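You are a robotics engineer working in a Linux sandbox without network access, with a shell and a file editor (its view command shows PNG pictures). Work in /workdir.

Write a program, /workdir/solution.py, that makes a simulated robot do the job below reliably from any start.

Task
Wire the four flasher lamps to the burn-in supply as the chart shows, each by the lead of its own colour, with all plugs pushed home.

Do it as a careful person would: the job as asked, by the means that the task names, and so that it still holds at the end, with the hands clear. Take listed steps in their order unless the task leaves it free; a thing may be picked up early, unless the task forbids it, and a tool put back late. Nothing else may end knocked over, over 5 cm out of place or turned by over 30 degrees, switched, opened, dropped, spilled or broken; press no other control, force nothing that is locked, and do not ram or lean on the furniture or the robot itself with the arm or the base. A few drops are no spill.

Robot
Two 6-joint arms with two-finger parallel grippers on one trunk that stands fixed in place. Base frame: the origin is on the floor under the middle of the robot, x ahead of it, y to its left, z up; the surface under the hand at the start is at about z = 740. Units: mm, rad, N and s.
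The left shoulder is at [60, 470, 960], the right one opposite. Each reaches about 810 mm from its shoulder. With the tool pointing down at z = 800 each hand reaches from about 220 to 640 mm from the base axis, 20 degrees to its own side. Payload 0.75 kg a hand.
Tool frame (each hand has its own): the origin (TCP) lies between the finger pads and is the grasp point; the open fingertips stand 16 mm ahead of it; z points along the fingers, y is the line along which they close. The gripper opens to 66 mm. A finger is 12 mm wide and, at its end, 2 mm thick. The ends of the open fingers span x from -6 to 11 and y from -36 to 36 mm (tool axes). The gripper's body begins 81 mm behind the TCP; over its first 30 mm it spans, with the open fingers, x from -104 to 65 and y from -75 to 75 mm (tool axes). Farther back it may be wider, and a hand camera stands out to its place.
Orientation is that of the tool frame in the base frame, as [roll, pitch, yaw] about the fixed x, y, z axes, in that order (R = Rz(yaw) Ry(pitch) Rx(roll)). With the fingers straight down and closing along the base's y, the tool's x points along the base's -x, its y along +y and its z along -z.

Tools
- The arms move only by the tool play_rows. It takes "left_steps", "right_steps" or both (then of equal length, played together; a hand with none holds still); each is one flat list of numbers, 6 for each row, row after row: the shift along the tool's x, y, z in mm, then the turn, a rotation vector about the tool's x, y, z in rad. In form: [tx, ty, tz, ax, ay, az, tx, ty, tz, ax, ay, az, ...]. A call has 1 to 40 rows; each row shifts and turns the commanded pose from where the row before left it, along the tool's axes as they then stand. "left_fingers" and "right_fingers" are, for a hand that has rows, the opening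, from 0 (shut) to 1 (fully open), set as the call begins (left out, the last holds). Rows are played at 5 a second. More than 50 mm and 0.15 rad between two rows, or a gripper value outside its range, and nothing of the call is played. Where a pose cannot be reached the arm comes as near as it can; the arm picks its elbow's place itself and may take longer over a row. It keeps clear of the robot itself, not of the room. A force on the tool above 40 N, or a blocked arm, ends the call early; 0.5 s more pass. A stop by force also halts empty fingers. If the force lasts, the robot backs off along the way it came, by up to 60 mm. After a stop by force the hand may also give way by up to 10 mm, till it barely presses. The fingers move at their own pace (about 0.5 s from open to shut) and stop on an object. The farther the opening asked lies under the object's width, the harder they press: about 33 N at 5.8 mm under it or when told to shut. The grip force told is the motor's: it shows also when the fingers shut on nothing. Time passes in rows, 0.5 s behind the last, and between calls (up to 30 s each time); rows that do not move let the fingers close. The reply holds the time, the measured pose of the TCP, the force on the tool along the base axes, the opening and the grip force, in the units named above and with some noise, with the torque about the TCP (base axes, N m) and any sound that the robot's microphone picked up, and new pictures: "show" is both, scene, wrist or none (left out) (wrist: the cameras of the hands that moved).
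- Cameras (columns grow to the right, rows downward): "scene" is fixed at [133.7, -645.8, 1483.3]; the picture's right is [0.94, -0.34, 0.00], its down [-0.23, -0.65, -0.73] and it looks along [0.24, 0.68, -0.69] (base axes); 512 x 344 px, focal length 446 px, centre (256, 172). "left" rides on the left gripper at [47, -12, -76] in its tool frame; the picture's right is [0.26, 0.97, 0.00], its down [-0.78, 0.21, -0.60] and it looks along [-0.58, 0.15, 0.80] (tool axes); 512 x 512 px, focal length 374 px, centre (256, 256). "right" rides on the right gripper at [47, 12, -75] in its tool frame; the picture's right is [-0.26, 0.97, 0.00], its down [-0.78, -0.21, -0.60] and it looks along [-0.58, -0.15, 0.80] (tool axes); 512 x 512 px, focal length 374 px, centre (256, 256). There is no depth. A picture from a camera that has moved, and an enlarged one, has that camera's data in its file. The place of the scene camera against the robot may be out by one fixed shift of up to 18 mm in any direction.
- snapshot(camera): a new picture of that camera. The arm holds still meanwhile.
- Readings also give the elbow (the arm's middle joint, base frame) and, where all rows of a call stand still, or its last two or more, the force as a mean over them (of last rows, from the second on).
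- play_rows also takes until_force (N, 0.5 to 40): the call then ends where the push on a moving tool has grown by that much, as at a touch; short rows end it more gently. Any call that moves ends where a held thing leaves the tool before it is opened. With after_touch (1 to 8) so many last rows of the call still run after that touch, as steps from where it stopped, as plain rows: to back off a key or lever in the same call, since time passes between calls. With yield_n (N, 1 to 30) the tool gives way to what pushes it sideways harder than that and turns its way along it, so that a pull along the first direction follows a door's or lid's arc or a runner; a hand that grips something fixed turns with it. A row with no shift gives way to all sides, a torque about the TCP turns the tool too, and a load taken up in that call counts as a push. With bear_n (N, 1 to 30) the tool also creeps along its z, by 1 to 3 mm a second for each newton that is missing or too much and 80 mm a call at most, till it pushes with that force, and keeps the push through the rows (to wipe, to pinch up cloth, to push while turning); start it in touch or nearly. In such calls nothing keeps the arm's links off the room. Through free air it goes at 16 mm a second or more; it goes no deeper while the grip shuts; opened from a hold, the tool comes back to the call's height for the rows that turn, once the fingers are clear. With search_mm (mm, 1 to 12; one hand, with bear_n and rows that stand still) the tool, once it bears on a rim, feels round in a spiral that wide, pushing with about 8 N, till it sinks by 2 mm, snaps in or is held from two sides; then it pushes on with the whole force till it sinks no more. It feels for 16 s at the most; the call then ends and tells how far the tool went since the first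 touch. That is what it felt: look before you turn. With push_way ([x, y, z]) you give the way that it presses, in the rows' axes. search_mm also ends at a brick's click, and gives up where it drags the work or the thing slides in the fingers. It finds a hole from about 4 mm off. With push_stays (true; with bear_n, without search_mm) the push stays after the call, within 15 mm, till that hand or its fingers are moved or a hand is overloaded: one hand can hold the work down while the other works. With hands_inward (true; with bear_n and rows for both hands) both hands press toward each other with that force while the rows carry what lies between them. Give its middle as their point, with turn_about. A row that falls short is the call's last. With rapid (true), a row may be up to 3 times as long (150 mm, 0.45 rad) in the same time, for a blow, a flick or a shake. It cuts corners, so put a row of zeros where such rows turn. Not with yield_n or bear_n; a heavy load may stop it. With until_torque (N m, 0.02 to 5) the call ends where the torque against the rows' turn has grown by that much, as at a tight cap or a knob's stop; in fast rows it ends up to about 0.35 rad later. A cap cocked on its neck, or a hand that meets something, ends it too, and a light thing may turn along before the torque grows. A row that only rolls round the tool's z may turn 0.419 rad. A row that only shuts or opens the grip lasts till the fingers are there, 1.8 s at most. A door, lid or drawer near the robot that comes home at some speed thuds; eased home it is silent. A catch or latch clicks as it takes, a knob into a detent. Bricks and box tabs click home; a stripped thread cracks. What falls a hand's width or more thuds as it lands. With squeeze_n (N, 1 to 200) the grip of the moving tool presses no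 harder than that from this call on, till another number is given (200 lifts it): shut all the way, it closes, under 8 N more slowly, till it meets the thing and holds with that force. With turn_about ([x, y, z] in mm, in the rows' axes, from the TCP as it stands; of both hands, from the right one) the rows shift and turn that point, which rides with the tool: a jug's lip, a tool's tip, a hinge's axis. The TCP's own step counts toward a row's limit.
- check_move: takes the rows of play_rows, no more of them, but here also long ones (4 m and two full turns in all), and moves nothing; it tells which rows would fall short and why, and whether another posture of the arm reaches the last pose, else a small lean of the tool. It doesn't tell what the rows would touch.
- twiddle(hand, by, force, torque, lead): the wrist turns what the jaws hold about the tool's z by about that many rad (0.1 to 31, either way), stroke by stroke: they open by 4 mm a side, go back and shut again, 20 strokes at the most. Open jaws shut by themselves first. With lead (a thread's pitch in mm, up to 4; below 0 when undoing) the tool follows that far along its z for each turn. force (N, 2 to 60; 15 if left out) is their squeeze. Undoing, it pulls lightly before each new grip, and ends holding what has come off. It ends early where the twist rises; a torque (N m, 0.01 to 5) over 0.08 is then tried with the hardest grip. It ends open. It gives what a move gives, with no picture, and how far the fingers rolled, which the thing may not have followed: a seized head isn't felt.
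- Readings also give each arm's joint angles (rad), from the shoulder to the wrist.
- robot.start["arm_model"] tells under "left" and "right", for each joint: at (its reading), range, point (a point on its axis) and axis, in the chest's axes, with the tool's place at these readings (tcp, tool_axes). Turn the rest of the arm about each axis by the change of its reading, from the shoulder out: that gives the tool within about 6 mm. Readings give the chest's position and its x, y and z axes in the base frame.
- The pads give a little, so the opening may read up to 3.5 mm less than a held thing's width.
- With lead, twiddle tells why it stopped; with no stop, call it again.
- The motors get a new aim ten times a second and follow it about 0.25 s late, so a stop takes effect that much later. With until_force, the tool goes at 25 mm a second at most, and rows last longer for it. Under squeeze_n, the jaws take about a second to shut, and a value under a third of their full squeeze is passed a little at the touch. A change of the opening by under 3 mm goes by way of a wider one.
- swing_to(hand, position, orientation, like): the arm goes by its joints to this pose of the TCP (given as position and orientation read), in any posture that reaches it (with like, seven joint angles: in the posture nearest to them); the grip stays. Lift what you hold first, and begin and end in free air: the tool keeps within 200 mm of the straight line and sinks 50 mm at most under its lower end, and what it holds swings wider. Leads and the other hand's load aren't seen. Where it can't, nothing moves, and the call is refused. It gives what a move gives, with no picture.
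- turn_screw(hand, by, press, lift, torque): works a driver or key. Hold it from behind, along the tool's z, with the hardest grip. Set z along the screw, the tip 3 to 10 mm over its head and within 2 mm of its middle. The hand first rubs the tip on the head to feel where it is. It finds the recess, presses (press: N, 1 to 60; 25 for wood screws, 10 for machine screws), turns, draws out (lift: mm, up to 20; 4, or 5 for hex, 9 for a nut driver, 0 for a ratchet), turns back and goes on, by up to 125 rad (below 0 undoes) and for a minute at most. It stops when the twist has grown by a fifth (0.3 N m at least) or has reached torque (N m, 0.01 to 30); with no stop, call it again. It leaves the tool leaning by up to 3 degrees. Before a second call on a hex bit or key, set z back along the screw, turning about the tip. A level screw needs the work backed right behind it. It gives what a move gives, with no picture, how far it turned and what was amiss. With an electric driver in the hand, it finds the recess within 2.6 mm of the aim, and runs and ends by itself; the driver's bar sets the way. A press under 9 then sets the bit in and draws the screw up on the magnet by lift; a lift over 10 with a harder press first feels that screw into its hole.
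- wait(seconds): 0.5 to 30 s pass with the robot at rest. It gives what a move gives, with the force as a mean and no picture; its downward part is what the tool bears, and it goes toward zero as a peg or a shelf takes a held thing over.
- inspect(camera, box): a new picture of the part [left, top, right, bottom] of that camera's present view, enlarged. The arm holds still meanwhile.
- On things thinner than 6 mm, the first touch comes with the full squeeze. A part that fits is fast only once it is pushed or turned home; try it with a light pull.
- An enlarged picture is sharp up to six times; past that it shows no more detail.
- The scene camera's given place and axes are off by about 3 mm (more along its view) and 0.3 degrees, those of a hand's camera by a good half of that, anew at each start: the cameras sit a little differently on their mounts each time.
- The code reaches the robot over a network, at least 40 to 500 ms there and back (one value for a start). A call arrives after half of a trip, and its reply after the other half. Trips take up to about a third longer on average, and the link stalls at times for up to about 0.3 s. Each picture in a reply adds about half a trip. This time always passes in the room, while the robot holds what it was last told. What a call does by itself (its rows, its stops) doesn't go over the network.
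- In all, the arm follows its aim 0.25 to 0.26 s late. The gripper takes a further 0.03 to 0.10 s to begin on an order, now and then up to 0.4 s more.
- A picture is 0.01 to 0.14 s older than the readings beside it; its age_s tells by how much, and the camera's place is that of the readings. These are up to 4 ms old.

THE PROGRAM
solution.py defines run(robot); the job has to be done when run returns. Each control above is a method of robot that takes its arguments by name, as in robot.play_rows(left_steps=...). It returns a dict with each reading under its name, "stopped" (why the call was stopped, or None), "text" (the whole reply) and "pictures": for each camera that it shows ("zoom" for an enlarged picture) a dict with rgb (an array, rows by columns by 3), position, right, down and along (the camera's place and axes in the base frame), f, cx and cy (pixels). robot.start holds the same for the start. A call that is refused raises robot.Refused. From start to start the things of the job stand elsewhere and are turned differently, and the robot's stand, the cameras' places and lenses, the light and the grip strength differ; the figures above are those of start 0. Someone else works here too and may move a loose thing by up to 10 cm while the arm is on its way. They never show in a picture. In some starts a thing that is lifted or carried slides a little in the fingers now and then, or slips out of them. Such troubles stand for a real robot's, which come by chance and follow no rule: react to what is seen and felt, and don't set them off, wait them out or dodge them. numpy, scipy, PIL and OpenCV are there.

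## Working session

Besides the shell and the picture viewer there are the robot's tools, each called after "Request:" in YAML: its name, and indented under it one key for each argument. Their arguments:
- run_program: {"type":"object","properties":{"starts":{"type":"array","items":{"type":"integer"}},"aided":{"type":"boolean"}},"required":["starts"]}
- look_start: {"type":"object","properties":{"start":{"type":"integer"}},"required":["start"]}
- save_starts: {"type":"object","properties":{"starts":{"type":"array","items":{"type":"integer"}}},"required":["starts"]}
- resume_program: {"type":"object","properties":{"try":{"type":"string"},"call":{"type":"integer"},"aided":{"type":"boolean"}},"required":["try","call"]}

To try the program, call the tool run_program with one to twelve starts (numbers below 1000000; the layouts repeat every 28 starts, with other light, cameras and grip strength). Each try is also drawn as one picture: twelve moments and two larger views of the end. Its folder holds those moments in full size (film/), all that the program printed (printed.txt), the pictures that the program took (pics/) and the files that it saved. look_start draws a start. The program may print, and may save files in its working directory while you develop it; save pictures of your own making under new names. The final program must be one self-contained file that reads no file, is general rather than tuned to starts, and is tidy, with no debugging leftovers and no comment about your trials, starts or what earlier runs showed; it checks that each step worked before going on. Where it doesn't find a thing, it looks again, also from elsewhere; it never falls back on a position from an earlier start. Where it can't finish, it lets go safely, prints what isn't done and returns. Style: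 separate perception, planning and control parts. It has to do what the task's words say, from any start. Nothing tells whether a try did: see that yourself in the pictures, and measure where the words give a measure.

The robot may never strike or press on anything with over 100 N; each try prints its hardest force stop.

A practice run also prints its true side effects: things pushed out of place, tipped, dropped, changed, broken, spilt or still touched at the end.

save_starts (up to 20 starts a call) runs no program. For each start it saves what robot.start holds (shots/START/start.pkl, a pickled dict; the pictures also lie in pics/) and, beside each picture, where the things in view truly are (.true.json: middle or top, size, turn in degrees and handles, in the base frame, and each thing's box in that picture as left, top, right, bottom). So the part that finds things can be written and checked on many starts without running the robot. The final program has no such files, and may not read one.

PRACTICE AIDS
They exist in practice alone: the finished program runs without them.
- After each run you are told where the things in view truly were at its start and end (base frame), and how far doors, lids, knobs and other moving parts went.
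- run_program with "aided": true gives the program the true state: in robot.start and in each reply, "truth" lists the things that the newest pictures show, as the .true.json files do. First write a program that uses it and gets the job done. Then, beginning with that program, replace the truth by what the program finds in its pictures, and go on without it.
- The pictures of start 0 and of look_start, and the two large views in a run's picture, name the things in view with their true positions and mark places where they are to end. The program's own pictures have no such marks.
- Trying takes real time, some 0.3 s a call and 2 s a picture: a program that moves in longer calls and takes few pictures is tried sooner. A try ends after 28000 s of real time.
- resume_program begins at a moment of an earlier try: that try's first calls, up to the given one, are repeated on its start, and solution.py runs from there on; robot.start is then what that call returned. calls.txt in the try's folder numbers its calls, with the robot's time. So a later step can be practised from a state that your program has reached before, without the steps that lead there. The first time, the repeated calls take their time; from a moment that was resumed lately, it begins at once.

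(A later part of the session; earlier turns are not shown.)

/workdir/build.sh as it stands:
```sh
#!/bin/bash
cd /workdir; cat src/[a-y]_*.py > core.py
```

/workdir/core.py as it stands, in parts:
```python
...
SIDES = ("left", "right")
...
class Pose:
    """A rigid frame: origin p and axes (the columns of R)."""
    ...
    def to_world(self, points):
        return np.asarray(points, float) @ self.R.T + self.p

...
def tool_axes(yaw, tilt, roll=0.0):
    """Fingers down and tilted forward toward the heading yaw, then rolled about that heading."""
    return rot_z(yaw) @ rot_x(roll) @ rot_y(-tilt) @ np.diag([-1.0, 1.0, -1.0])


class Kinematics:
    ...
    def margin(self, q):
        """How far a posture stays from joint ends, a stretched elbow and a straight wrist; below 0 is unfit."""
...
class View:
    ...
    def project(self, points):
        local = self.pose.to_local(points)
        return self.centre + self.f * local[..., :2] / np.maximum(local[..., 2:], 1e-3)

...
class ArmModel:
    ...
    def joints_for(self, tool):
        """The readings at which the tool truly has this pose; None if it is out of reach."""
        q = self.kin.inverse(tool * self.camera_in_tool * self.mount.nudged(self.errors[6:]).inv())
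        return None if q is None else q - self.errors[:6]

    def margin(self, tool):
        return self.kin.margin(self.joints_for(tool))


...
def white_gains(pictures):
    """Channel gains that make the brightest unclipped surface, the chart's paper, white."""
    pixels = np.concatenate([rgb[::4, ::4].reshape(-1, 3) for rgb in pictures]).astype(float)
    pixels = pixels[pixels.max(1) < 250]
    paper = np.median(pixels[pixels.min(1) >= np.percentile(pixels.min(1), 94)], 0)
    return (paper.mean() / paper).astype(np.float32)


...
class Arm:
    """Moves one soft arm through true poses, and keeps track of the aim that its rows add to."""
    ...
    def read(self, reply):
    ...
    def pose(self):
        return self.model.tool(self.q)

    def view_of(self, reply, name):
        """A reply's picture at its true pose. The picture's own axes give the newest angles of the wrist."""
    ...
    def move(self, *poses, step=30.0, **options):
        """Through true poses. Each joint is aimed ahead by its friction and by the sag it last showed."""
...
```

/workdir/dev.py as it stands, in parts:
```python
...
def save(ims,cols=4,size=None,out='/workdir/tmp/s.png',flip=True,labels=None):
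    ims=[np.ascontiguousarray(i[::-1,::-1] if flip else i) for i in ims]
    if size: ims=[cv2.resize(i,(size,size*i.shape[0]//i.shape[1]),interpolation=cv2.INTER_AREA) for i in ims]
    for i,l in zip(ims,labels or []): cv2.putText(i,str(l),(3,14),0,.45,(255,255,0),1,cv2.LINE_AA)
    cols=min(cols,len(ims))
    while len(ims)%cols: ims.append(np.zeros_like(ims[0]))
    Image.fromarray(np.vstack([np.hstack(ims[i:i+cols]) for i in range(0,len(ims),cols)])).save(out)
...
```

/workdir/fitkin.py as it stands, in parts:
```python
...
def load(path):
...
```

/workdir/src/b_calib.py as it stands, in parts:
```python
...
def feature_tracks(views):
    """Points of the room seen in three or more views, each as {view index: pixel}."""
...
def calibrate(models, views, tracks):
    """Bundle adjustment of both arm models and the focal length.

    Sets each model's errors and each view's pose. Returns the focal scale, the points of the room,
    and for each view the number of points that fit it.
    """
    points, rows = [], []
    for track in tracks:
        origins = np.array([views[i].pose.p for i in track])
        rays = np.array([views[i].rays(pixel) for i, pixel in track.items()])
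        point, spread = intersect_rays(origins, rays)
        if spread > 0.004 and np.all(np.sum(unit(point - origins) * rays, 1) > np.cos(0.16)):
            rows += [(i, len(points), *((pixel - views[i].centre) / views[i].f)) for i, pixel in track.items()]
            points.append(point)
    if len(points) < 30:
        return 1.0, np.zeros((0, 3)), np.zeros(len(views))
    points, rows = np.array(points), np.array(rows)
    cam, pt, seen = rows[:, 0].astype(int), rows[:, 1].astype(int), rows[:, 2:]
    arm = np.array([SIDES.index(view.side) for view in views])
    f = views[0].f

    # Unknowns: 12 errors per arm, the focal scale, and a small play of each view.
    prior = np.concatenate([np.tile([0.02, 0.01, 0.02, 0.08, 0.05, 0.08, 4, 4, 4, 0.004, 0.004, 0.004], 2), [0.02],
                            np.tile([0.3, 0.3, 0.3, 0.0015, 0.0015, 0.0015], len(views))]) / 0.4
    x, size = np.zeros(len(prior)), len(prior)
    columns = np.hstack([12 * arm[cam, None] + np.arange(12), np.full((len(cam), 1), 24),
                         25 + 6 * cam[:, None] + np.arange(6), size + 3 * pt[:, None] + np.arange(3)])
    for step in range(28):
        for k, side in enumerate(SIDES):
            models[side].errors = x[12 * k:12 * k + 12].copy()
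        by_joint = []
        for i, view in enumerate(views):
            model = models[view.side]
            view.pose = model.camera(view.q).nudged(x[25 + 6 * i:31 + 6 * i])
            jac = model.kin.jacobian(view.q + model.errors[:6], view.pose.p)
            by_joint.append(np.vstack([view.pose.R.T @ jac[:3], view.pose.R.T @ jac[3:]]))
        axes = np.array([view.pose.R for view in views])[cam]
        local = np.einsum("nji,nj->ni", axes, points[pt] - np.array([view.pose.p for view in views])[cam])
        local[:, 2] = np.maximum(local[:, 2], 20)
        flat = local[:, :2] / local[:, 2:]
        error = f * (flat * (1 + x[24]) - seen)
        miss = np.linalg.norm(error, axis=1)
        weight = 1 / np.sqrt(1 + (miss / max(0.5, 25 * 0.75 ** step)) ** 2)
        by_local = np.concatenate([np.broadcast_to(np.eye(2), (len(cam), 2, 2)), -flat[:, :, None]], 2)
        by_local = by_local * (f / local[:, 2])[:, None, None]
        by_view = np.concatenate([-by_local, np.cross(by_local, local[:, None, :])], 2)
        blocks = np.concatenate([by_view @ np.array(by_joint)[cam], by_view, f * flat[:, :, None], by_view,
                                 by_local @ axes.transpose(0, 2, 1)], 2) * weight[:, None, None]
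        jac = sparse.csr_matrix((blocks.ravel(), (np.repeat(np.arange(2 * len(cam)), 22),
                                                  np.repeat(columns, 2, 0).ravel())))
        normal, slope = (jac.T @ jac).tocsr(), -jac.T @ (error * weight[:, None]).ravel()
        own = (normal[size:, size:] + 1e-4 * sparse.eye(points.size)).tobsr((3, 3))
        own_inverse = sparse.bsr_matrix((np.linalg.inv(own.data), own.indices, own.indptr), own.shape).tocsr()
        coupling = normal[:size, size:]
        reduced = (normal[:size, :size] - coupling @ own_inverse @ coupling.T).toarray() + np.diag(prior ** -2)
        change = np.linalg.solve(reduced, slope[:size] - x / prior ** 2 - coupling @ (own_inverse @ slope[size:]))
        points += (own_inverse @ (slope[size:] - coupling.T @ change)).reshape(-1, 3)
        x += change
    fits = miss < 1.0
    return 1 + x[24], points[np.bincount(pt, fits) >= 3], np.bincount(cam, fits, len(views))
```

Request:
run_program:
  starts: [0]

```text
start 0: the program ran to its end; ended at 27 s after 16 calls; force stops 0; side effects: none; picture: runs/016_start0/film.png
truly, at the start (base frame, mm): blue lead middle [336.0, 239.0, 742.0]; blue plug middle [332.0, 115.0, 746.0], turned 105.0 degrees; blue plug middle [375.0, 122.0, 746.0], turned 105.0 degrees; yellow lead middle [490.0, 100.0, 742.0]; yellow plug middle [434.0, 2.0, 746.0], turned 52.0 degrees; yellow plug middle [470.0, -24.0, 746.0], turned 60.0 degrees; green lead middle [427.0, -312.0, 742.0]; green plug middle [379.0, -198.0, 746.0], turned -72.0 degrees; green plug middle [421.0, -189.0, 746.0], turned -86.0 degrees; red lead middle [395.0, -178.0, 744.0]; red plug middle [373.0, -57.0, 746.0], turned -104.0 degrees; red plug middle [417.0, -60.0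, 746.0], turned -72.0 degrees; parts holder middle [483.0, 408.0, 748.0], turned -90.0 degrees
truly, at the end (base frame, mm): blue lead middle [336.0, 239.0, 742.0]; blue plug middle [332.0, 115.0, 746.0], turned 105.0 degrees; blue plug middle [375.0, 122.0, 746.0], turned 105.0 degrees; yellow lead middle [490.0, 100.0, 742.0]; yellow plug middle [434.0, 2.0, 746.0], turned 52.0 degrees; yellow plug middle [470.0, -24.0, 746.0], turned 60.0 degrees; green plug middle [379.0, -198.0, 746.0], turned -72.0 degrees; green plug middle [421.0, -189.0, 746.0], turned -86.0 degrees; red lead middle [395.0, -178.0, 744.0]; red plug middle [373.0, -57.0, 746.0], turned -104.0 degrees; red plug middle [417.0, -60.0, 746.0], turned -72.0 degrees; yellow fuse middle [439.0, 385.0, 760.0], turned 0.0 degrees; orange terminal plug middle [483.0, 385.0, 760.0], turned 90.0 degrees; black knob middle [353.0, 415.0, 749.0], turned -90.0 degrees; timer card middle [525.0, 385.0, 769.0], turned -90.0 degrees; parts holder middle [483.0, 408.0, 748.0], turned -90.0 degrees
```

```bash
cd /workdir && cat > t_g.py <<'E'
from dev import *
out=pickle.load(open('runs/016_start0/v.pkl','rb')); ims=[]
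for v,T in out:
    im=v.rgb.copy()
    def line(a,b,c): 
        p=v.project(T.to_world([a,b])); cv2.line(im,tuple(np.int32(p[0])),tuple(np.int32(p[1])),c,1,cv2.LINE_AA)
    for z in (-81,-111):
        c=[(-104,-75,z),(65,-75,z),(65,75,z),(-104,75,z)]
        for i in range(4): line(c[i],c[i-1],(255,255,0))
    line((0,0,16),(0,0,-200),(0,255,255))
    ims.append(im)
save(ims,3)
E
python3 t_g.py
```

```text
(no output)
```

View /workdir/tmp/s.png

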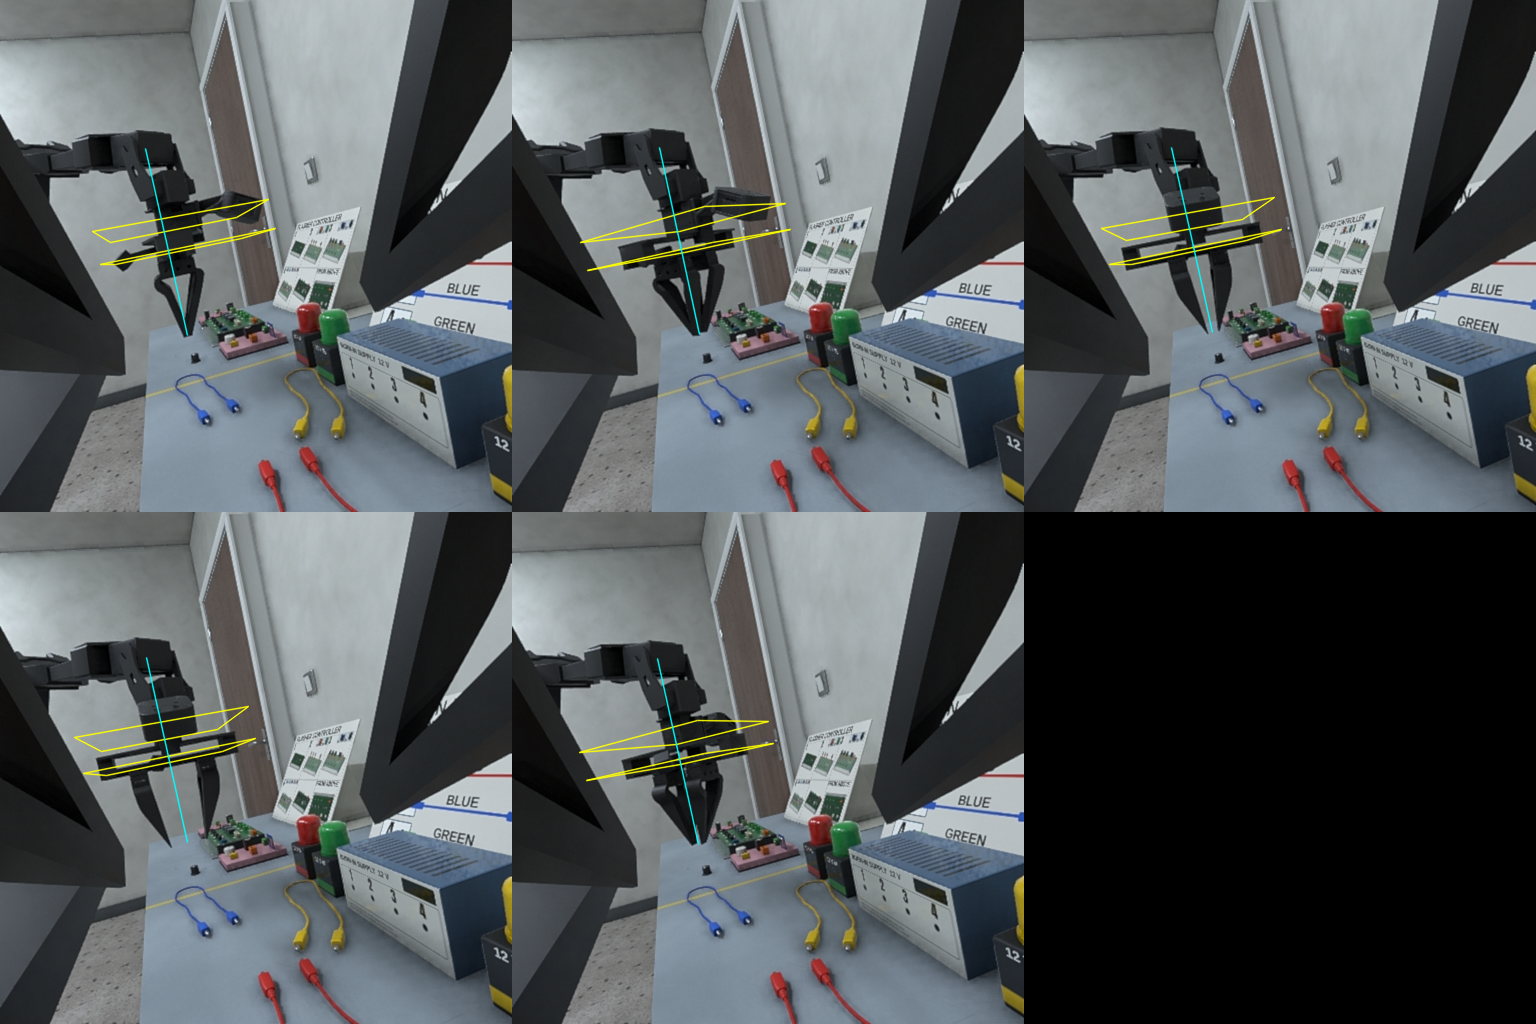

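```bash
cd /workdir && cat > t_g.py <<'E'
from dev import *
out=pickle.load(open('runs/016_start0/v.pkl','rb')); ims=[]
for k,ax in ((0,0),(2,1),(3,1)):
    v,T=out[k]; a,z=np.meshgrid(np.arange(-120,120,.4),np.arange(-160,30,.4))
    P=np.zeros(a.shape+(3,)); P[...,ax]=a; P[...,2]=z
    p=v.project(T.to_world(P)).astype(np.float32)
    im=cv2.remap(v.rgb,p[...,0],p[...,1],cv2.INTER_CUBIC); im=(255*(im/255)**.6).astype(np.uint8)
    for g in range(-120,120,20): im[::3,int((g+120)/.4)]=(255,255,0) if g else (255,0,0)
    for g in range(-160,30,20): im[int((g+160)/.4),::3]=(255,255,0) if g else (255,0,0)
    ims.append(im)
save(ims,3,flip=False)
E
python3 t_g.py
```

```text
(no output)
```

View /workdir/tmp/s.png

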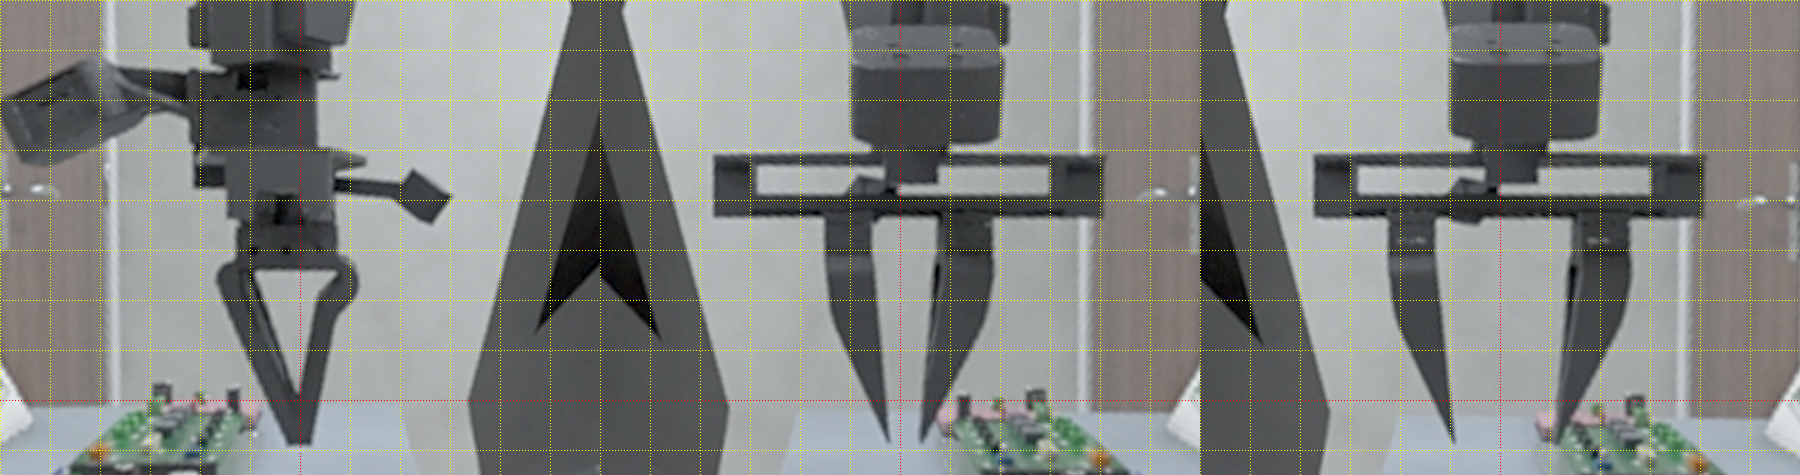

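```bash
cd /workdir
cat > t_s.py <<'E'
from dev import *
s0=pickle.load(open('shots/0/start.pkl','rb'))
class Rb: start=s0
L=Arm(Rb,'left')
P=[(300,270,990,-0.15,0.6,0.0),(350,280,870,-0.55,0.5,0.3),(330,330,940,-1.2,0.3,0.0),(290,200,1060,0.0,-0.1,0.1),(370,150,870,0.3,0.5,-0.1),(330,60,1000,0.05,0.55,-0.1),(380,-10,870,-0.1,0.4,-0.55),(290,50,950,0.8,0.2,0.0),(280,10,1020,-0.45,0.0,-0.15),(250,400,1000,0,.2,0)]
for p in P:
    q=L.model.joints_for(Pose(p[:3],tool_axes(*p[3:]))); print(p,q,round(L.kin.margin(q),2))
import json,glob
for s in range(28):
    T={}
    for f in glob.glob(f'shots/{s}/pics/*.true.json')+glob.glob(f'shots/{s}/*.true.json'):
        d=json.load(open(f)); d=d if isinstance(d,list) else d.get('things',d)
        for t in d: T[(t['name'],tuple(np.round(t.get('middle',t.get('top')))))]=1
    r=pickle.load(open(f'shots/{s}/start.pkl','rb'))
    print(s,[ (k[0][:2],int(k[1][0]),int(k[1][1])) for k in T if 'chart' in k[0] and 'wir' in k[0]], np.round(r['chest position']), np.round(r['left_position']),np.round(r['right_position']))
E
python3 t_s.py
```

```text
(300, 270, 990, -0.15, 0.6, 0.0) [ 0.96 -0.38  2.31 -0.57  0.86  1.11] 0.34
(350, 280, 870, -0.55, 0.5, 0.3) [ 0.79 -0.01  2.42 -0.95  0.47  0.98] 0.17
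(330, 330, 940, -1.2, 0.3, 0.0) [ 0.33 -0.21  2.25  0.29  0.93 -1.02] 0.4
(290, 200, 1060, 0.0, -0.1, 0.1) [0.86 0.08 1.48 0.01 1.72 0.87] 0.28
(370, 150, 870, 0.3, 0.5, -0.1) [ 1.    0.33  1.88 -0.65  0.8   1.76] 0.5
(330, 60, 1000, 0.05, 0.55, -0.1) [ 1.18  0.27  1.51 -0.54  1.13  1.44] 0.83
(380, -10, 870, -0.1, 0.4, -0.55) [0.98 0.52 1.62 0.02 0.33 0.98] 0.03
(290, 50, 950, 0.8, 0.2, 0.0) [ 1.15  0.5   1.24 -0.19  1.48  1.97] 0.52
(280, 10, 1020, -0.45, 0.0, -0.15) [1.08 0.48 1.02 0.12 1.55 0.63] 0.42
(250, 400, 1000, 0, 0.2, 0) [ 0.44 -0.64  2.35 -0.09  1.26  0.46] 0.26AttributeError: 'NoneType' object has no attribute 'rint'

The above exception was the direct cause of the following exception:

Traceback (most recent call last):
  File "/workdir/t_s.py", line 13, in <module>
    for t in d: T[(t['name'],tuple(np.round(t.get('middle',t.get('top')))))]=1
                                   ~~~~~~~~^^^^^^^^^^^^^^^^^^^^^^^^^^^^^^
TypeError: loop of ufunc does not support argument 0 of type NoneType which has no callable rint method
```

```bash
cd /workdir && ls shots/3 shots/3/pics; cat tools_truth.py; python3 -c "
import json,glob
f=glob.glob('shots/3/**/*scene*.true.json',recursive=True)[0]; print(open(f).read()[:700])"
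```

```text
shots/3:
pics
start.pkl

shots/3/pics:
000_left.json
000_left.png
000_left.true.json
000_right.json
000_right.png
000_right.true.json
000_scene.json
000_scene.png
000_scene.true.json
import json,glob,pickle,numpy as np
for s in range(28):
    d=pickle.load(open(f'shots/{s}/start.pkl','rb'))
    th={}
    for c in ['scene','left','right']:
        for t in json.load(open(f'shots/{s}/pics/000_{c}.true.json'))['things']:
            th[(t['name'],tuple(t['centre']))]=t
    print(s, 'L',d['left_position'],'R',d['right_position'],'f',d['pictures']['left']['f'],d['pictures']['right']['f'], 'base', d['arm_model']['left']['point'][1], d['chest position'])
    print('    ',' | '.join(f"{t['name'][0]} {int(t['centre'][0])},{int(t['centre'][1])},{int(t['centre'][2])} y{int(t['yaw'])} t{t['tilt']}" for t in th.values() if 'plug' in t['name']))
    print('    ',set(t['name'] for t in th.values() if 'plug' not in t['name'] and 'lead' not in t['name']))
{"time_s": 0.0, "things": [{"name": "blue lead", "centre": [380.0, 185.0, 742.0], "corners": [[422.0, 260.0, 742.0], [393.0, 270.0, 742.0], [329.0, 95.0, 746.0], [371.0, 82.0, 746.0]], "top_z": 746.0, "box": [199, 237, 266, 319]}, {"name": "blue plug", "centre": [323.0, 76.0, 746.0], "size": [12.0, 12.0, 46.0], "yaw": 79.0, "tilt": 90, "foot_top_z": [740.0, 752.0], "box": [265, 231, 277, 247]}, {"name": "blue plug", "centre": [365.0, 63.0, 746.0], "size": [12.0, 12.0, 46.0], "yaw": 79.0, "tilt": 90, "foot_top_z": [740.0, 752.0], "box": [247, 222, 259, 238]}, {"name": "yellow lead", "centre": [456.0, 284.0, 742.0], "corners": [[482.0, 184.0, 746.0], [470.0, 368.0, 742.0], [440.0, 368.0, 742.0
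```

```bash
cd /workdir && python3 - <<'E'
import json,pickle
for s in range(28):
    th={}
    for c in ['scene','left','right']:
        for t in json.load(open(f'shots/{s}/pics/000_{c}.true.json'))['things']: th[(t['name'],tuple(t['centre']))]=t
    print(s,[tuple(map(int,t['centre'][:2])) for t in th.values() if t['name']=='wiring chart'],' '.join(f"{t['name'][0]}{int(t['centre'][0])},{int(t['centre'][1])}" for t in sorted(th.values(),key=lambda t:t['name']) if t['name'].split()[0] in ('red','green','blue','yellow') and t['name'].endswith(' plug')))
E
cat > solution.py <<'E'
import sys; sys.path.insert(0,'/workdir')
from dev import *
SURVEY=[(300,270,990,-0.15,0.6,0.0),(350,280,870,-0.55,0.45,0.3),(330,330,940,-1.2,0.3,0.0),(290,200,1060,0.0,-0.1,0.1),(370,150,870,0.3,0.5,-0.1),(330,60,1000,0.05,0.55,-0.1),(380,-30,880,-0.1,0.3,-0.45),(290,50,950,0.8,0.2,0.0),(280,10,1020,-0.45,0.0,-0.15)]
def mir(p,side):
    s=1 if side=='left' else -1
    return Pose([p[0],s*p[1],p[2]],tool_axes(s*p[3],p[4],s*p[5]))
def run(robot):
    A={s:Arm(robot,s) for s in SIDES}; V=[]; T=[]; park=(250,400,1000,0,.2,0)
    A['right'].move(mir(park,'right'))
    for side in SIDES:
        a=A[side]
        for p in SURVEY:
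            ok=a.move(mir(p,side),step=40,rest=2,show='wrist'); V.append(a.view_of(a.reply,side)); T.append(a.reply.get('truth'))
            if not ok: print('short',side,p)
        a.move(mir(park,side),step=40)
    pickle.dump((robot.start,V,T),open('survey.pkl','wb'))
E
```

```text
0 [] b332,115 b375,122 g379,-198 g421,-189 r373,-57 r417,-60 y434,2 y470,-24
1 [] b296,10 b335,29 g288,-152 g326,-175 r423,-87 r467,-87 y395,27 y438,36
2 [] b281,202 b325,201 g392,94 g428,68 r358,-89 r400,-76 y396,240 y432,215
3 [] b323,76 b365,63 g308,-14 g348,3 r409,-76 r436,-73 y439,162 y483,163
4 [] b321,86 b365,86 g381,-216 g425,-217 r414,-62 r455,-44 y416,57 y455,38
5 [] b232,165 b276,168 g376,97 g415,77 r376,-83 r420,-78 y387,229 y425,208
6 [] b304,224 b346,240 g300,36 g343,29 r376,-6 r420,-6 y429,88 y473,92
7 [] b297,-2 b340,6 g320,-156 g363,-149 r430,-174 r474,-177 y404,-43 y447,-34
8 [] b294,201 b337,193 g318,-133 g361,-143 r354,36 r397,26 y424,177 y468,179
9 [] b298,-24 b341,-20 g318,-154 g361,-165 r396,-43 r438,-57 y403,95 y446,87
10 [] b293,209 b337,205 g298,-96 g338,-79 r427,35 r462,9 y401,165 y443,177
11 [] b317,3 b353,-21 g296,-110 g339,-120 r402,-135 r444,-125 y417,111 y454,88
12 [] b339,118 b381,130 g279,-60 g323,-65 r455,-95 r494,-116 y364,26 y407,17
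13 [] b332,156 b373,139 g304,4 g340,29 r414,-80 r456,-95 y395,7 y438,14
14 [] b304,103 b346,118 g308,-68 g352,-66 r402,-33 r442,-15 y433,54 y477,60
15 [] b326,54 b370,56 g293,-137 g336,-128 r436,-103 r472,-78 y425,9 y458,46
16 [] b266,119 b308,106 g274,-56 g310,-30 r372,-84 r413,-96 y396,238 y433,214
17 [] b299,33 b343,28 g293,-74 g336,-76 r423,-89 r464,-104 y395,35 y433,13
18 [] b279,155 b321,145 g368,124 g405,149 r436,-2 r470,25 y469,183 y511,195
19 [(730, -5)] b233,39 b276,46 g286,-50 g328,-35 r375,-146 r419,-146 y352,38 y395,49
20 [] b320,100 b360,83 g320,-92 g364,-97 r359,-34 r399,-15 y415,160 y454,147
21 [(717, -136)] b272,-36 b315,-45 g267,-228 g309,-217 r411,-126 r451,-145 y371,-27 y415,-25
22 [(716, 9)] b229,35 b273,31 g269,-241 g312,-230 r400,-48 r442,-63 y397,123 y433,147
23 [] b302,-77 b346,-69 g333,-297 g377,-293 r402,-100 r446,-101 y390,-20 y434,-21
24 [] b265,97 b301,73 g271,-96 g314,-89 r387,-69 r424,-93 y422,84 y451,67
25 [] b256,149 b298,162 g260,-78 g304,-72 r397,-102 r441,-99 y395,169 y437,182
26 [] b297,-53 b333,-29 g287,-115 g329,-127 r408,-227 r444,-252 y402,33 y445,26
27 [] b297,134 b333,159 g284,-144 g328,-142 r371,10 r415,12 y456,91 y496,109
```

Request:
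run_program:
  starts: [1,2,5,12,18,21,22,23]
  aided: true

```text
start 1: the program ran to its end; ended at 65 s after 21 calls; force stops 0; side effects: none; picture: runs/017_start1/film.png
truly, at the start (base frame, mm): blue lead middle [264.0, 129.0, 742.0]; blue plug middle [296.0, 10.0, 746.0], turned -162.0 degrees; blue plug middle [335.0, 29.0, 746.0], turned -173.0 degrees; yellow lead middle [393.0, 151.0, 742.0]; yellow plug middle [395.0, 27.0, 746.0], turned 111.0 degrees; yellow plug middle [438.0, 36.0, 746.0], turned 103.0 degrees; green lead middle [245.0, -268.0, 738.0]; green plug middle [288.0, -152.0, 746.0], turned 131.0 degrees; green plug middle [326.0, -175.0, 746.0], turned 152.0 degrees; red lead middle [443.0, -208.0, 742.0]; red plug middle [423.0, -87.0, 746.0], turned -85.0 degrees; red plug middle [467.0, -87.0, 746.0], turned -96.0 degrees; black knob middle [353.0, 415.0, 749.0], turned -90.0 degrees
truly, at the end (base frame, mm): blue lead middle [264.0, 129.0, 742.0]; blue plug middle [296.0, 10.0, 746.0], turned -162.0 degrees; blue plug middle [335.0, 29.0, 746.0], turned -173.0 degrees; yellow lead middle [393.0, 151.0, 742.0]; yellow plug middle [395.0, 27.0, 746.0], turned 111.0 degrees; yellow plug middle [438.0, 36.0, 746.0], turned 103.0 degrees; green lead middle [245.0, -268.0, 738.0]; green plug middle [288.0, -152.0, 746.0], turned 131.0 degrees; green plug middle [326.0, -175.0, 746.0], turned 152.0 degrees; red lead middle [443.0, -208.0, 742.0]; red plug middle [423.0, -87.0, 746.0], turned -85.0 degrees; red plug middle [467.0, -87.0, 746.0], turned -96.0 degrees; scrap tray middle [433.0, -500.0, 755.0], turned -90.0 degrees; thumb nut middle [448.0, -632.0, 831.0], turned -90.0 degrees; filter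 guard middle [448.0, -705.0, 830.0], turned -90.0 degrees; clogged filter middle [448.0, -705.0, 804.0], turned -90.0 degrees

start 2: the program ran to its end; ended at 63 s after 21 calls; force stops 0; side effects: none; picture: runs/017_start2/film.png
truly, at the start (base frame, mm): blue lead middle [305.0, 323.0, 742.0]; blue plug middle [281.0, 202.0, 746.0], turned 96.0 degrees; blue plug middle [325.0, 201.0, 746.0], turned 95.0 degrees; yellow lead middle [453.0, 340.0, 742.0]; yellow plug middle [396.0, 240.0, 746.0], turned 55.0 degrees; yellow plug middle [432.0, 215.0, 746.0], turned 58.0 degrees; green lead middle [339.0, -17.0, 742.0]; green plug middle [392.0, 94.0, 746.0], turned -123.0 degrees; green plug middle [428.0, 68.0, 746.0], turned -132.0 degrees; red lead middle [417.0, -198.0, 742.0]; red plug middle [358.0, -89.0, 746.0], turned -66.0 degrees; red plug middle [400.0, -76.0, 746.0], turned -77.0 degrees
truly, at the end (base frame, mm): blue lead middle [305.0, 323.0, 742.0]; yellow lead middle [453.0, 340.0, 742.0]; yellow plug middle [396.0, 240.0, 746.0], turned 55.0 degrees; yellow plug middle [432.0, 215.0, 746.0], turned 58.0 degrees; green lead middle [339.0, -17.0, 742.0]; green plug middle [392.0, 94.0, 746.0], turned -123.0 degrees; green plug middle [428.0, 68.0, 746.0], turned -132.0 degrees; red lead middle [417.0, -198.0, 742.0]; red plug middle [358.0, -89.0, 746.0], turned -66.0 degrees; red plug middle [400.0, -76.0, 746.0], turned -77.0 degrees; thumb nut middle [398.0, -532.0, 831.0], turned -90.0 degrees; scrap tray middle [383.0, -400.0, 755.0], turned -90.0 degrees; filter guard middle [398.0, -605.0, 830.0], turned -90.0 degrees; clogged filter middle [398.0, -605.0, 804.0], turned -90.0 degrees; fume extractor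 middle [398.0, -605.0, 787.0], turned -90.0 degrees; thumb nut middle [398.0, -678.0, 831.0], turned -90.0 degrees

start 5: the program ran to its end; ended at 61 s after 21 calls; force stops 0; side effects: none; picture: runs/017_start5/film.png
truly, at the start (base frame, mm): blue lead middle [246.0, 287.0, 742.0]; blue plug middle [232.0, 165.0, 746.0], turned 100.0 degrees; blue plug middle [276.0, 168.0, 746.0], turned 100.0 degrees; yellow lead middle [447.0, 332.0, 742.0]; yellow plug middle [387.0, 229.0, 746.0], turned 65.0 degrees; yellow plug middle [425.0, 208.0, 746.0], turned 61.0 degrees; green lead middle [340.0, -21.0, 742.0]; green plug middle [376.0, 97.0, 746.0], turned -114.0 degrees; green plug middle [415.0, 77.0, 746.0], turned -123.0 degrees; red lead middle [412.0, -201.0, 742.0]; red plug middle [376.0, -83.0, 746.0], turned -77.0 degrees; red plug middle [420.0, -78.0, 746.0], turned -88.0 degrees; scrap tray middle [383.0, -400.0, 755.0], turned -90.0 degrees
truly, at the end (base frame, mm): blue lead middle [246.0, 287.0, 742.0]; blue plug middle [232.0, 165.0, 746.0], turned 100.0 degrees; blue plug middle [276.0, 168.0, 746.0], turned 100.0 degrees; yellow lead middle [447.0, 332.0, 742.0]; yellow plug middle [387.0, 229.0, 746.0], turned 65.0 degrees; yellow plug middle [425.0, 208.0, 746.0], turned 61.0 degrees; green lead middle [340.0, -21.0, 742.0]; green plug middle [376.0, 97.0, 746.0], turned -114.0 degrees; green plug middle [415.0, 77.0, 746.0], turned -123.0 degrees; red lead middle [412.0, -201.0, 742.0]; red plug middle [376.0, -83.0, 746.0], turned -77.0 degrees; red plug middle [420.0, -78.0, 746.0], turned -88.0 degrees; thumb nut middle [398.0, -532.0, 831.0], turned -90.0 degrees; scrap tray middle [383.0,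 -400.0, 755.0], turned -90.0 degrees; filter guard middle [398.0, -605.0, 830.0], turned -90.0 degrees; clogged filter middle [398.0, -605.0, 804.0], turned -90.0 degrees

start 12: the program ran to its end; ended at 65 s after 21 calls; force stops 0; side effects: none; picture: runs/017_start12/film.png
truly, at the start (base frame, mm): blue lead middle [326.0, 240.0, 742.0]; blue plug middle [339.0, 118.0, 746.0], turned 113.0 degrees; blue plug middle [381.0, 130.0, 746.0], turned 116.0 degrees; yellow lead middle [416.0, 139.0, 742.0]; yellow plug middle [364.0, 26.0, 746.0], turned 80.0 degrees; yellow plug middle [407.0, 17.0, 746.0], turned 74.0 degrees; green lead middle [287.0, -184.0, 742.0]; green plug middle [279.0, -60.0, 746.0], turned -93.0 degrees; green plug middle [323.0, -65.0, 746.0], turned -103.0 degrees; red lead middle [416.0, -212.0, 742.0]; red plug middle [455.0, -95.0, 746.0], turned -113.0 degrees; red plug middle [494.0, -116.0, 746.0], turned -124.0 degrees; yellow fuse middle [439.0, 435.0, 760.0], turned 0.0 degrees; orange terminal plug middle [483.0, 435.0, 760.0], turned 90.0 degrees; timer card middle [525.0, 435.0, 769.0], turned -90.0 degrees; parts holder middle [483.0, 458.0, 748.0], turned -90.0 degrees
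truly, at the end (base frame, mm): blue lead middle [326.0, 240.0, 742.0]; blue plug middle [339.0, 118.0, 746.0], turned 113.0 degrees; blue plug middle [381.0, 130.0, 746.0], turned 116.0 degrees; yellow lead middle [416.0, 139.0, 742.0]; yellow plug middle [364.0, 26.0, 746.0], turned 80.0 degrees; yellow plug middle [407.0, 17.0, 746.0], turned 74.0 degrees; green lead middle [287.0, -184.0, 742.0]; green plug middle [279.0, -60.0, 746.0], turned -93.0 degrees; green plug middle [323.0, -65.0, 746.0], turned -103.0 degrees; red lead middle [416.0, -212.0, 742.0]; red plug middle [455.0, -95.0, 746.0], turned -113.0 degrees; red plug middle [494.0, -116.0, 746.0], turned -124.0 degrees; thumb nut middle [448.0, -582.0, 831.0], turned -90.0 degrees; scrap tray middle [433.0, -450.0, 755.0], turned -90.0 degrees; relay middle [483.0, 481.0, 764.0], turned 90.0 degrees; parts holder middle [483.0, 458.0, 748.0], turned -90.0 degrees

start 18: the program ran to its end; ended at 68 s after 21 calls; force stops 0; side effects: none; picture: runs/017_start18/film.png
truly, at the start (base frame, mm): blue lead middle [329.0, 268.0, 742.0]; blue plug middle [279.0, 155.0, 746.0], turned 83.0 degrees; blue plug middle [321.0, 145.0, 746.0], turned 82.0 degrees; yellow lead middle [459.0, 306.0, 742.0]; yellow plug middle [469.0, 183.0, 746.0], turned 115.0 degrees; yellow plug middle [511.0, 195.0, 746.0], turned 107.0 degrees; green lead middle [454.0, 35.0, 742.0]; green plug middle [368.0, 124.0, 746.0], turned -54.0 degrees; green plug middle [405.0, 149.0, 746.0], turned -60.0 degrees; red lead middle [488.0, -100.0, 743.0]; red plug middle [436.0, -2.0, 746.0], turned -37.0 degrees; red plug middle [470.0, 25.0, 746.0], turned -119.0 degrees; yellow fuse middle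 [439.0, 535.0, 760.0], turned 0.0 degrees; orange terminal plug middle [483.0, 535.0, 760.0], turned 90.0 degrees; timer card middle [525.0, 535.0, 769.0], turned -90.0 degrees; buzzer middle [439.0, 581.0, 761.0], turned -90.0 degrees
truly, at the end (base frame, mm): blue lead middle [329.0, 268.0, 742.0]; blue plug middle [279.0, 155.0, 746.0], turned 83.0 degrees; blue plug middle [321.0, 145.0, 746.0], turned 82.0 degrees; yellow lead middle [459.0, 306.0, 742.0]; yellow plug middle [469.0, 183.0, 746.0], turned 115.0 degrees; yellow plug middle [511.0, 195.0, 746.0], turned 107.0 degrees; green lead middle [454.0, 35.0, 742.0]; green plug middle [368.0, 124.0, 746.0], turned -54.0 degrees; green plug middle [405.0, 149.0, 746.0], turned -60.0 degrees; red lead middle [488.0, -100.0, 743.0]; red plug middle [436.0, -2.0, 746.0], turned -37.0 degrees; red plug middle [470.0, 25.0, 746.0], turned -119.0 degrees; thumb nut middle [448.0, -482.0, 831.0], turned -90.0 degrees; filter guard middle [448.0, -555.0, 830.0], turned -90.0 degrees; scrap tray middle [433.0, -350.0, 755.0], turned -90.0 degrees; black knob middle [353.0, 565.0, 749.0], turned -90.0 degrees

start 21: the program ran to its end; ended at 73 s after 21 calls; force stops 0; side effects: none; picture: runs/017_start21/film.png
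truly, at the start (base frame, mm): blue lead middle [318.0, 78.0, 742.0]; blue plug middle [272.0, -36.0, 746.0], turned 85.0 degrees; blue plug middle [315.0, -45.0, 746.0], turned 85.0 degrees; yellow lead middle [389.0, 95.0, 742.0]; yellow plug middle [371.0, -27.0, 746.0], turned 102.0 degrees; yellow plug middle [415.0, -25.0, 746.0], turned 93.0 degrees; green lead middle [283.0, -340.0, 742.0]; green plug middle [267.0, -228.0, 746.0], turned -67.0 degrees; green plug middle [309.0, -217.0, 746.0], turned -83.0 degrees; red lead middle [379.0, -245.0, 742.0]; red plug middle [411.0, -126.0, 746.0], turned -109.0 degrees; red plug middle [451.0, -145.0, 746.0], turned -121.0 degrees; wiring chart middle [717.0, -136.0, 873.0], turned -97.0 degrees; scrap tray middle [383.0, -500.0, 755.0], turned -90.0 degrees; parts holder middle [433.0, 408.0, 748.0], turned -90.0 degrees
truly, at the end (base frame, mm): blue lead middle [318.0, 78.0, 742.0]; blue plug middle [272.0, -36.0, 746.0], turned 85.0 degrees; blue plug middle [315.0, -45.0, 746.0], turned 85.0 degrees; yellow lead middle [389.0, 95.0, 742.0]; yellow plug middle [371.0, -27.0, 746.0], turned 102.0 degrees; yellow plug middle [415.0, -25.0, 746.0], turned 93.0 degrees; green lead middle [283.0, -340.0, 742.0]; green plug middle [267.0, -228.0, 746.0], turned -67.0 degrees; green plug middle [309.0, -217.0, 746.0], turned -83.0 degrees; red lead middle [379.0, -245.0, 742.0]; red plug middle [411.0, -126.0, 746.0], turned -109.0 degrees; red plug middle [451.0, -145.0, 746.0], turned -121.0 degrees; scrap tray middle [383.0, -500.0, 755.0], turned -90.0 degrees; thumb nut middle [398.0, -632.0, 831.0], turned -90.0 degrees; filter guard middle [398.0, -705.0, 830.0], turned -90.0 degrees; clogged filter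 middle [398.0, -705.0, 804.0], turned -90.0 degrees

start 22: the program ran to its end; ended at 63 s after 21 calls; force stops 0; side effects: none; picture: runs/017_start22/film.png
truly, at the start (base frame, mm): blue lead middle [263.0, 154.0, 742.0]; blue plug middle [229.0, 35.0, 746.0], turned 91.0 degrees; blue plug middle [273.0, 31.0, 746.0], turned 91.0 degrees; yellow lead middle [347.0, 235.0, 742.0]; yellow plug middle [397.0, 123.0, 746.0], turned 134.0 degrees; yellow plug middle [433.0, 147.0, 746.0], turned 125.0 degrees; green lead middle [281.0, -353.0, 742.0]; green plug middle [269.0, -241.0, 746.0], turned -68.0 degrees; green plug middle [312.0, -230.0, 746.0], turned -87.0 degrees; red lead middle [381.0, -170.0, 742.0]; red plug middle [400.0, -48.0, 746.0], turned -103.0 degrees; red plug middle [442.0, -63.0, 746.0], turned -115.0 degrees; orange terminal plug middle [433.0, 385.0, 760.0], turned 90.0 degrees; black knob middle [303.0, 415.0, 749.0], turned -90.0 degrees; wiring chart middle [716.0, 9.0, 873.0], turned -77.0 degrees; parts holder middle [433.0, 408.0, 748.0], turned -90.0 degrees
truly, at the end (base frame, mm): blue lead middle [263.0, 154.0, 742.0]; blue plug middle [229.0, 35.0, 746.0], turned 91.0 degrees; blue plug middle [273.0, 31.0, 746.0], turned 91.0 degrees; yellow lead middle [347.0, 235.0, 742.0]; yellow plug middle [397.0, 123.0, 746.0], turned 134.0 degrees; yellow plug middle [433.0, 147.0, 746.0], turned 125.0 degrees; green lead middle [281.0, -353.0, 742.0]; green plug middle [269.0, -241.0, 746.0], turned -68.0 degrees; green plug middle [312.0, -230.0, 746.0], turned -87.0 degrees; red lead middle [381.0, -170.0, 742.0]; red plug middle [400.0, -48.0, 746.0], turned -103.0 degrees; red plug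 middle [442.0, -63.0, 746.0], turned -115.0 degrees; buzzer middle [389.0, 431.0, 761.0], turned -90.0 degrees; relay middle [433.0, 431.0, 764.0], turned 90.0 degrees; orange terminal plug middle [433.0, 385.0, 760.0], turned 90.0 degrees; scrap tray middle [383.0, -500.0, 755.0], turned -90.0 degrees

start 23: the program ran to its end; ended at 59 s after 21 calls; force stops 0; side effects: none; picture: runs/017_start23/film.png
truly, at the start (base frame, mm): blue lead middle [304.0, 47.0, 742.0]; blue plug middle [302.0, -77.0, 746.0], turned 106.0 degrees; blue plug middle [346.0, -69.0, 746.0], turned 106.0 degrees; yellow lead middle [416.0, 101.0, 742.0]; yellow plug middle [390.0, -20.0, 746.0], turned 98.0 degrees; yellow plug middle [434.0, -21.0, 746.0], turned 90.0 degrees; green lead middle [333.0, -412.0, 742.0]; green plug middle [333.0, -297.0, 746.0], turned -80.0 degrees; green plug middle [377.0, -293.0, 746.0], turned -94.0 degrees; red lead middle [422.0, -222.0, 742.0]; red plug middle [402.0, -100.0, 746.0], turned -85.0 degrees; red plug middle [446.0, -101.0, 746.0], turned -96.0 degrees; scrap tray middle [433.0, -550.0, 755.0], turned -90.0 degrees; thumb nut middle [448.0, -682.0, 831.0], turned -90.0 degrees; black knob middle [353.0, 365.0, 749.0], turned -90.0 degrees
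truly, at the end (base frame, mm): blue lead middle [304.0, 47.0, 742.0]; blue plug middle [302.0, -77.0, 746.0], turned 106.0 degrees; blue plug middle [346.0, -69.0, 746.0], turned 106.0 degrees; yellow lead middle [416.0, 101.0, 742.0]; yellow plug middle [390.0, -20.0, 746.0], turned 98.0 degrees; yellow plug middle [434.0, -21.0, 746.0], turned 90.0 degrees; green lead middle [333.0, -412.0, 742.0]; green plug middle [333.0, -297.0, 746.0], turned -80.0 degrees; green plug middle [377.0, -293.0, 746.0], turned -94.0 degrees; red lead middle [422.0, -222.0, 742.0]; red plug middle [402.0, -100.0, 746.0], turned -85.0 degrees; red plug middle [446.0, -101.0, 746.0], turned -96.0 degrees; scrap tray middle [433.0, -550.0, 755.0], turned -90.0 degrees; thumb nut middle [448.0, -682.0, 831.0], turned -90.0 degrees; filter guard middle [448.0, -755.0, 830.0], turned -90.0 degrees
```

```bash
cd /workdir && ls runs | tail -9
```

```text
016_start0
017_start1
017_start12
017_start18
017_start2
017_start21
017_start22
017_start23
017_start5
```

```bash
cd /workdir && python3 - <<'E'
s=open('src/b_calib.py').read()
s=s.replace('''    """Bundle adjustment of both arm models and the focal length.

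    Sets each model's errors and each view's pose. Returns the focal scale, the points of the room,
    and for each view the number of points that fit it.
''','''    """Bundle adjustment of both arm models.

    Sets each model's errors and each view's pose. Returns the points of the room,
    and for each view the number of points that fit it.
''').replace("return 1.0, np.zeros((0, 3))","return np.zeros((0, 3))").replace("12 errors per arm, the focal scale, and a small play","12 errors per arm, and a small play")
s=s.replace("0.004, 0.004, 0.004], 2), [0.02],","0.004, 0.004, 0.004], 2),").replace("0.0015, 0.0015, 0.0015]","0.001, 0.001, 0.001]")
s=s.replace("""np.arange(12), np.full((len(cam), 1), 24),
                         25 + 6 * cam[:, None] + np.arange(6), size""","""np.arange(12), 24 + 6 * cam[:, None] + np.arange(6),
                         size""")
s=s.replace("x[25 + 6 * i:31 + 6 * i]","x[24 + 6 * i:30 + 6 * i]").replace("(flat * (1 + x[24]) - seen)","(flat - seen)").replace("by_view, f * flat[:, :, None], by_view,","by_view, by_view,").replace("len(cam)), 22)","len(cam)), 21)").replace("return 1 + x[24], points","return points")
open('src/b_calib.py','w').write(s)
E
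./build.sh; cat > t_cal2.py <<'E'
from dev import *
import glob
for path in sys.argv[1:]:
    start,V,T=pickle.load(open(path+'/survey.pkl','rb'))
    class Rb: pass
    Rb.start=start; M={s:Arm(Rb,s).model for s in SIDES}
    t=time.time(); tr=feature_tracks(V); t1=time.time(); P,cnt=calibrate(M,V,tr)
    print(path,len(P),cnt.astype(int),round(t1-t,1),round(time.time()-t1,1))
    for s in SIDES:
        g=white_gains([v.rgb for v in V if v.side==s])
        for v in V:
            if v.side==s: v.gains=g
    pickle.dump((M,V,P,T),open(path+'/cal.pkl','wb'))
E
python3 t_cal2.py runs/017_*; python3 - <<'E'
import sys; sys.path.insert(0,'/workdir')
from dev import *
M,V,P,T=pickle.load(open('runs/017_start22/cal.pkl','rb'))
save([np.uint8(np.clip(v.balanced,0,1)*255) for v in V],6,320)
E
```

```text
runs/017_start1 364 [ 56 132  20  37   7 141  97  23 101 166 160  12  79  76 242  67  22  60] 7.4 1.1
runs/017_start12 309 [ 36 113  27  29  12 120 104  23  85  93 142  13  65  37 175  77  10  94] 5.9 0.6
runs/017_start18 328 [175 166   7  92 159 203  20  54  40  15 114  12  29  39  57  94  28  88] 6.4 0.7
runs/017_start2 342 [101 114  31  45  70 195  67   0  72  46 165  41  28  34 158 157  34 120] 5.5 0.6
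runs/017_start21 313 [  9 110  34   4   4  87 128   4 107 150 150  15  97 136 226  39  28  40] 5.8 0.6
runs/017_start22 304 [ 44  87   9  31  36 154  71  10  90  45 162  77   1  16 176 131   8 122] 6.1 0.6
runs/017_start23 374 [ 64 162  26  52  27 134 110  30 118 140 161  26  74  72 213  58  25 101] 8.5 0.7
runs/017_start5 262 [136 157   9  87 123 189  23  46  21   0  19   8   8   8  46  84   8  90] 6.7 0.5
```

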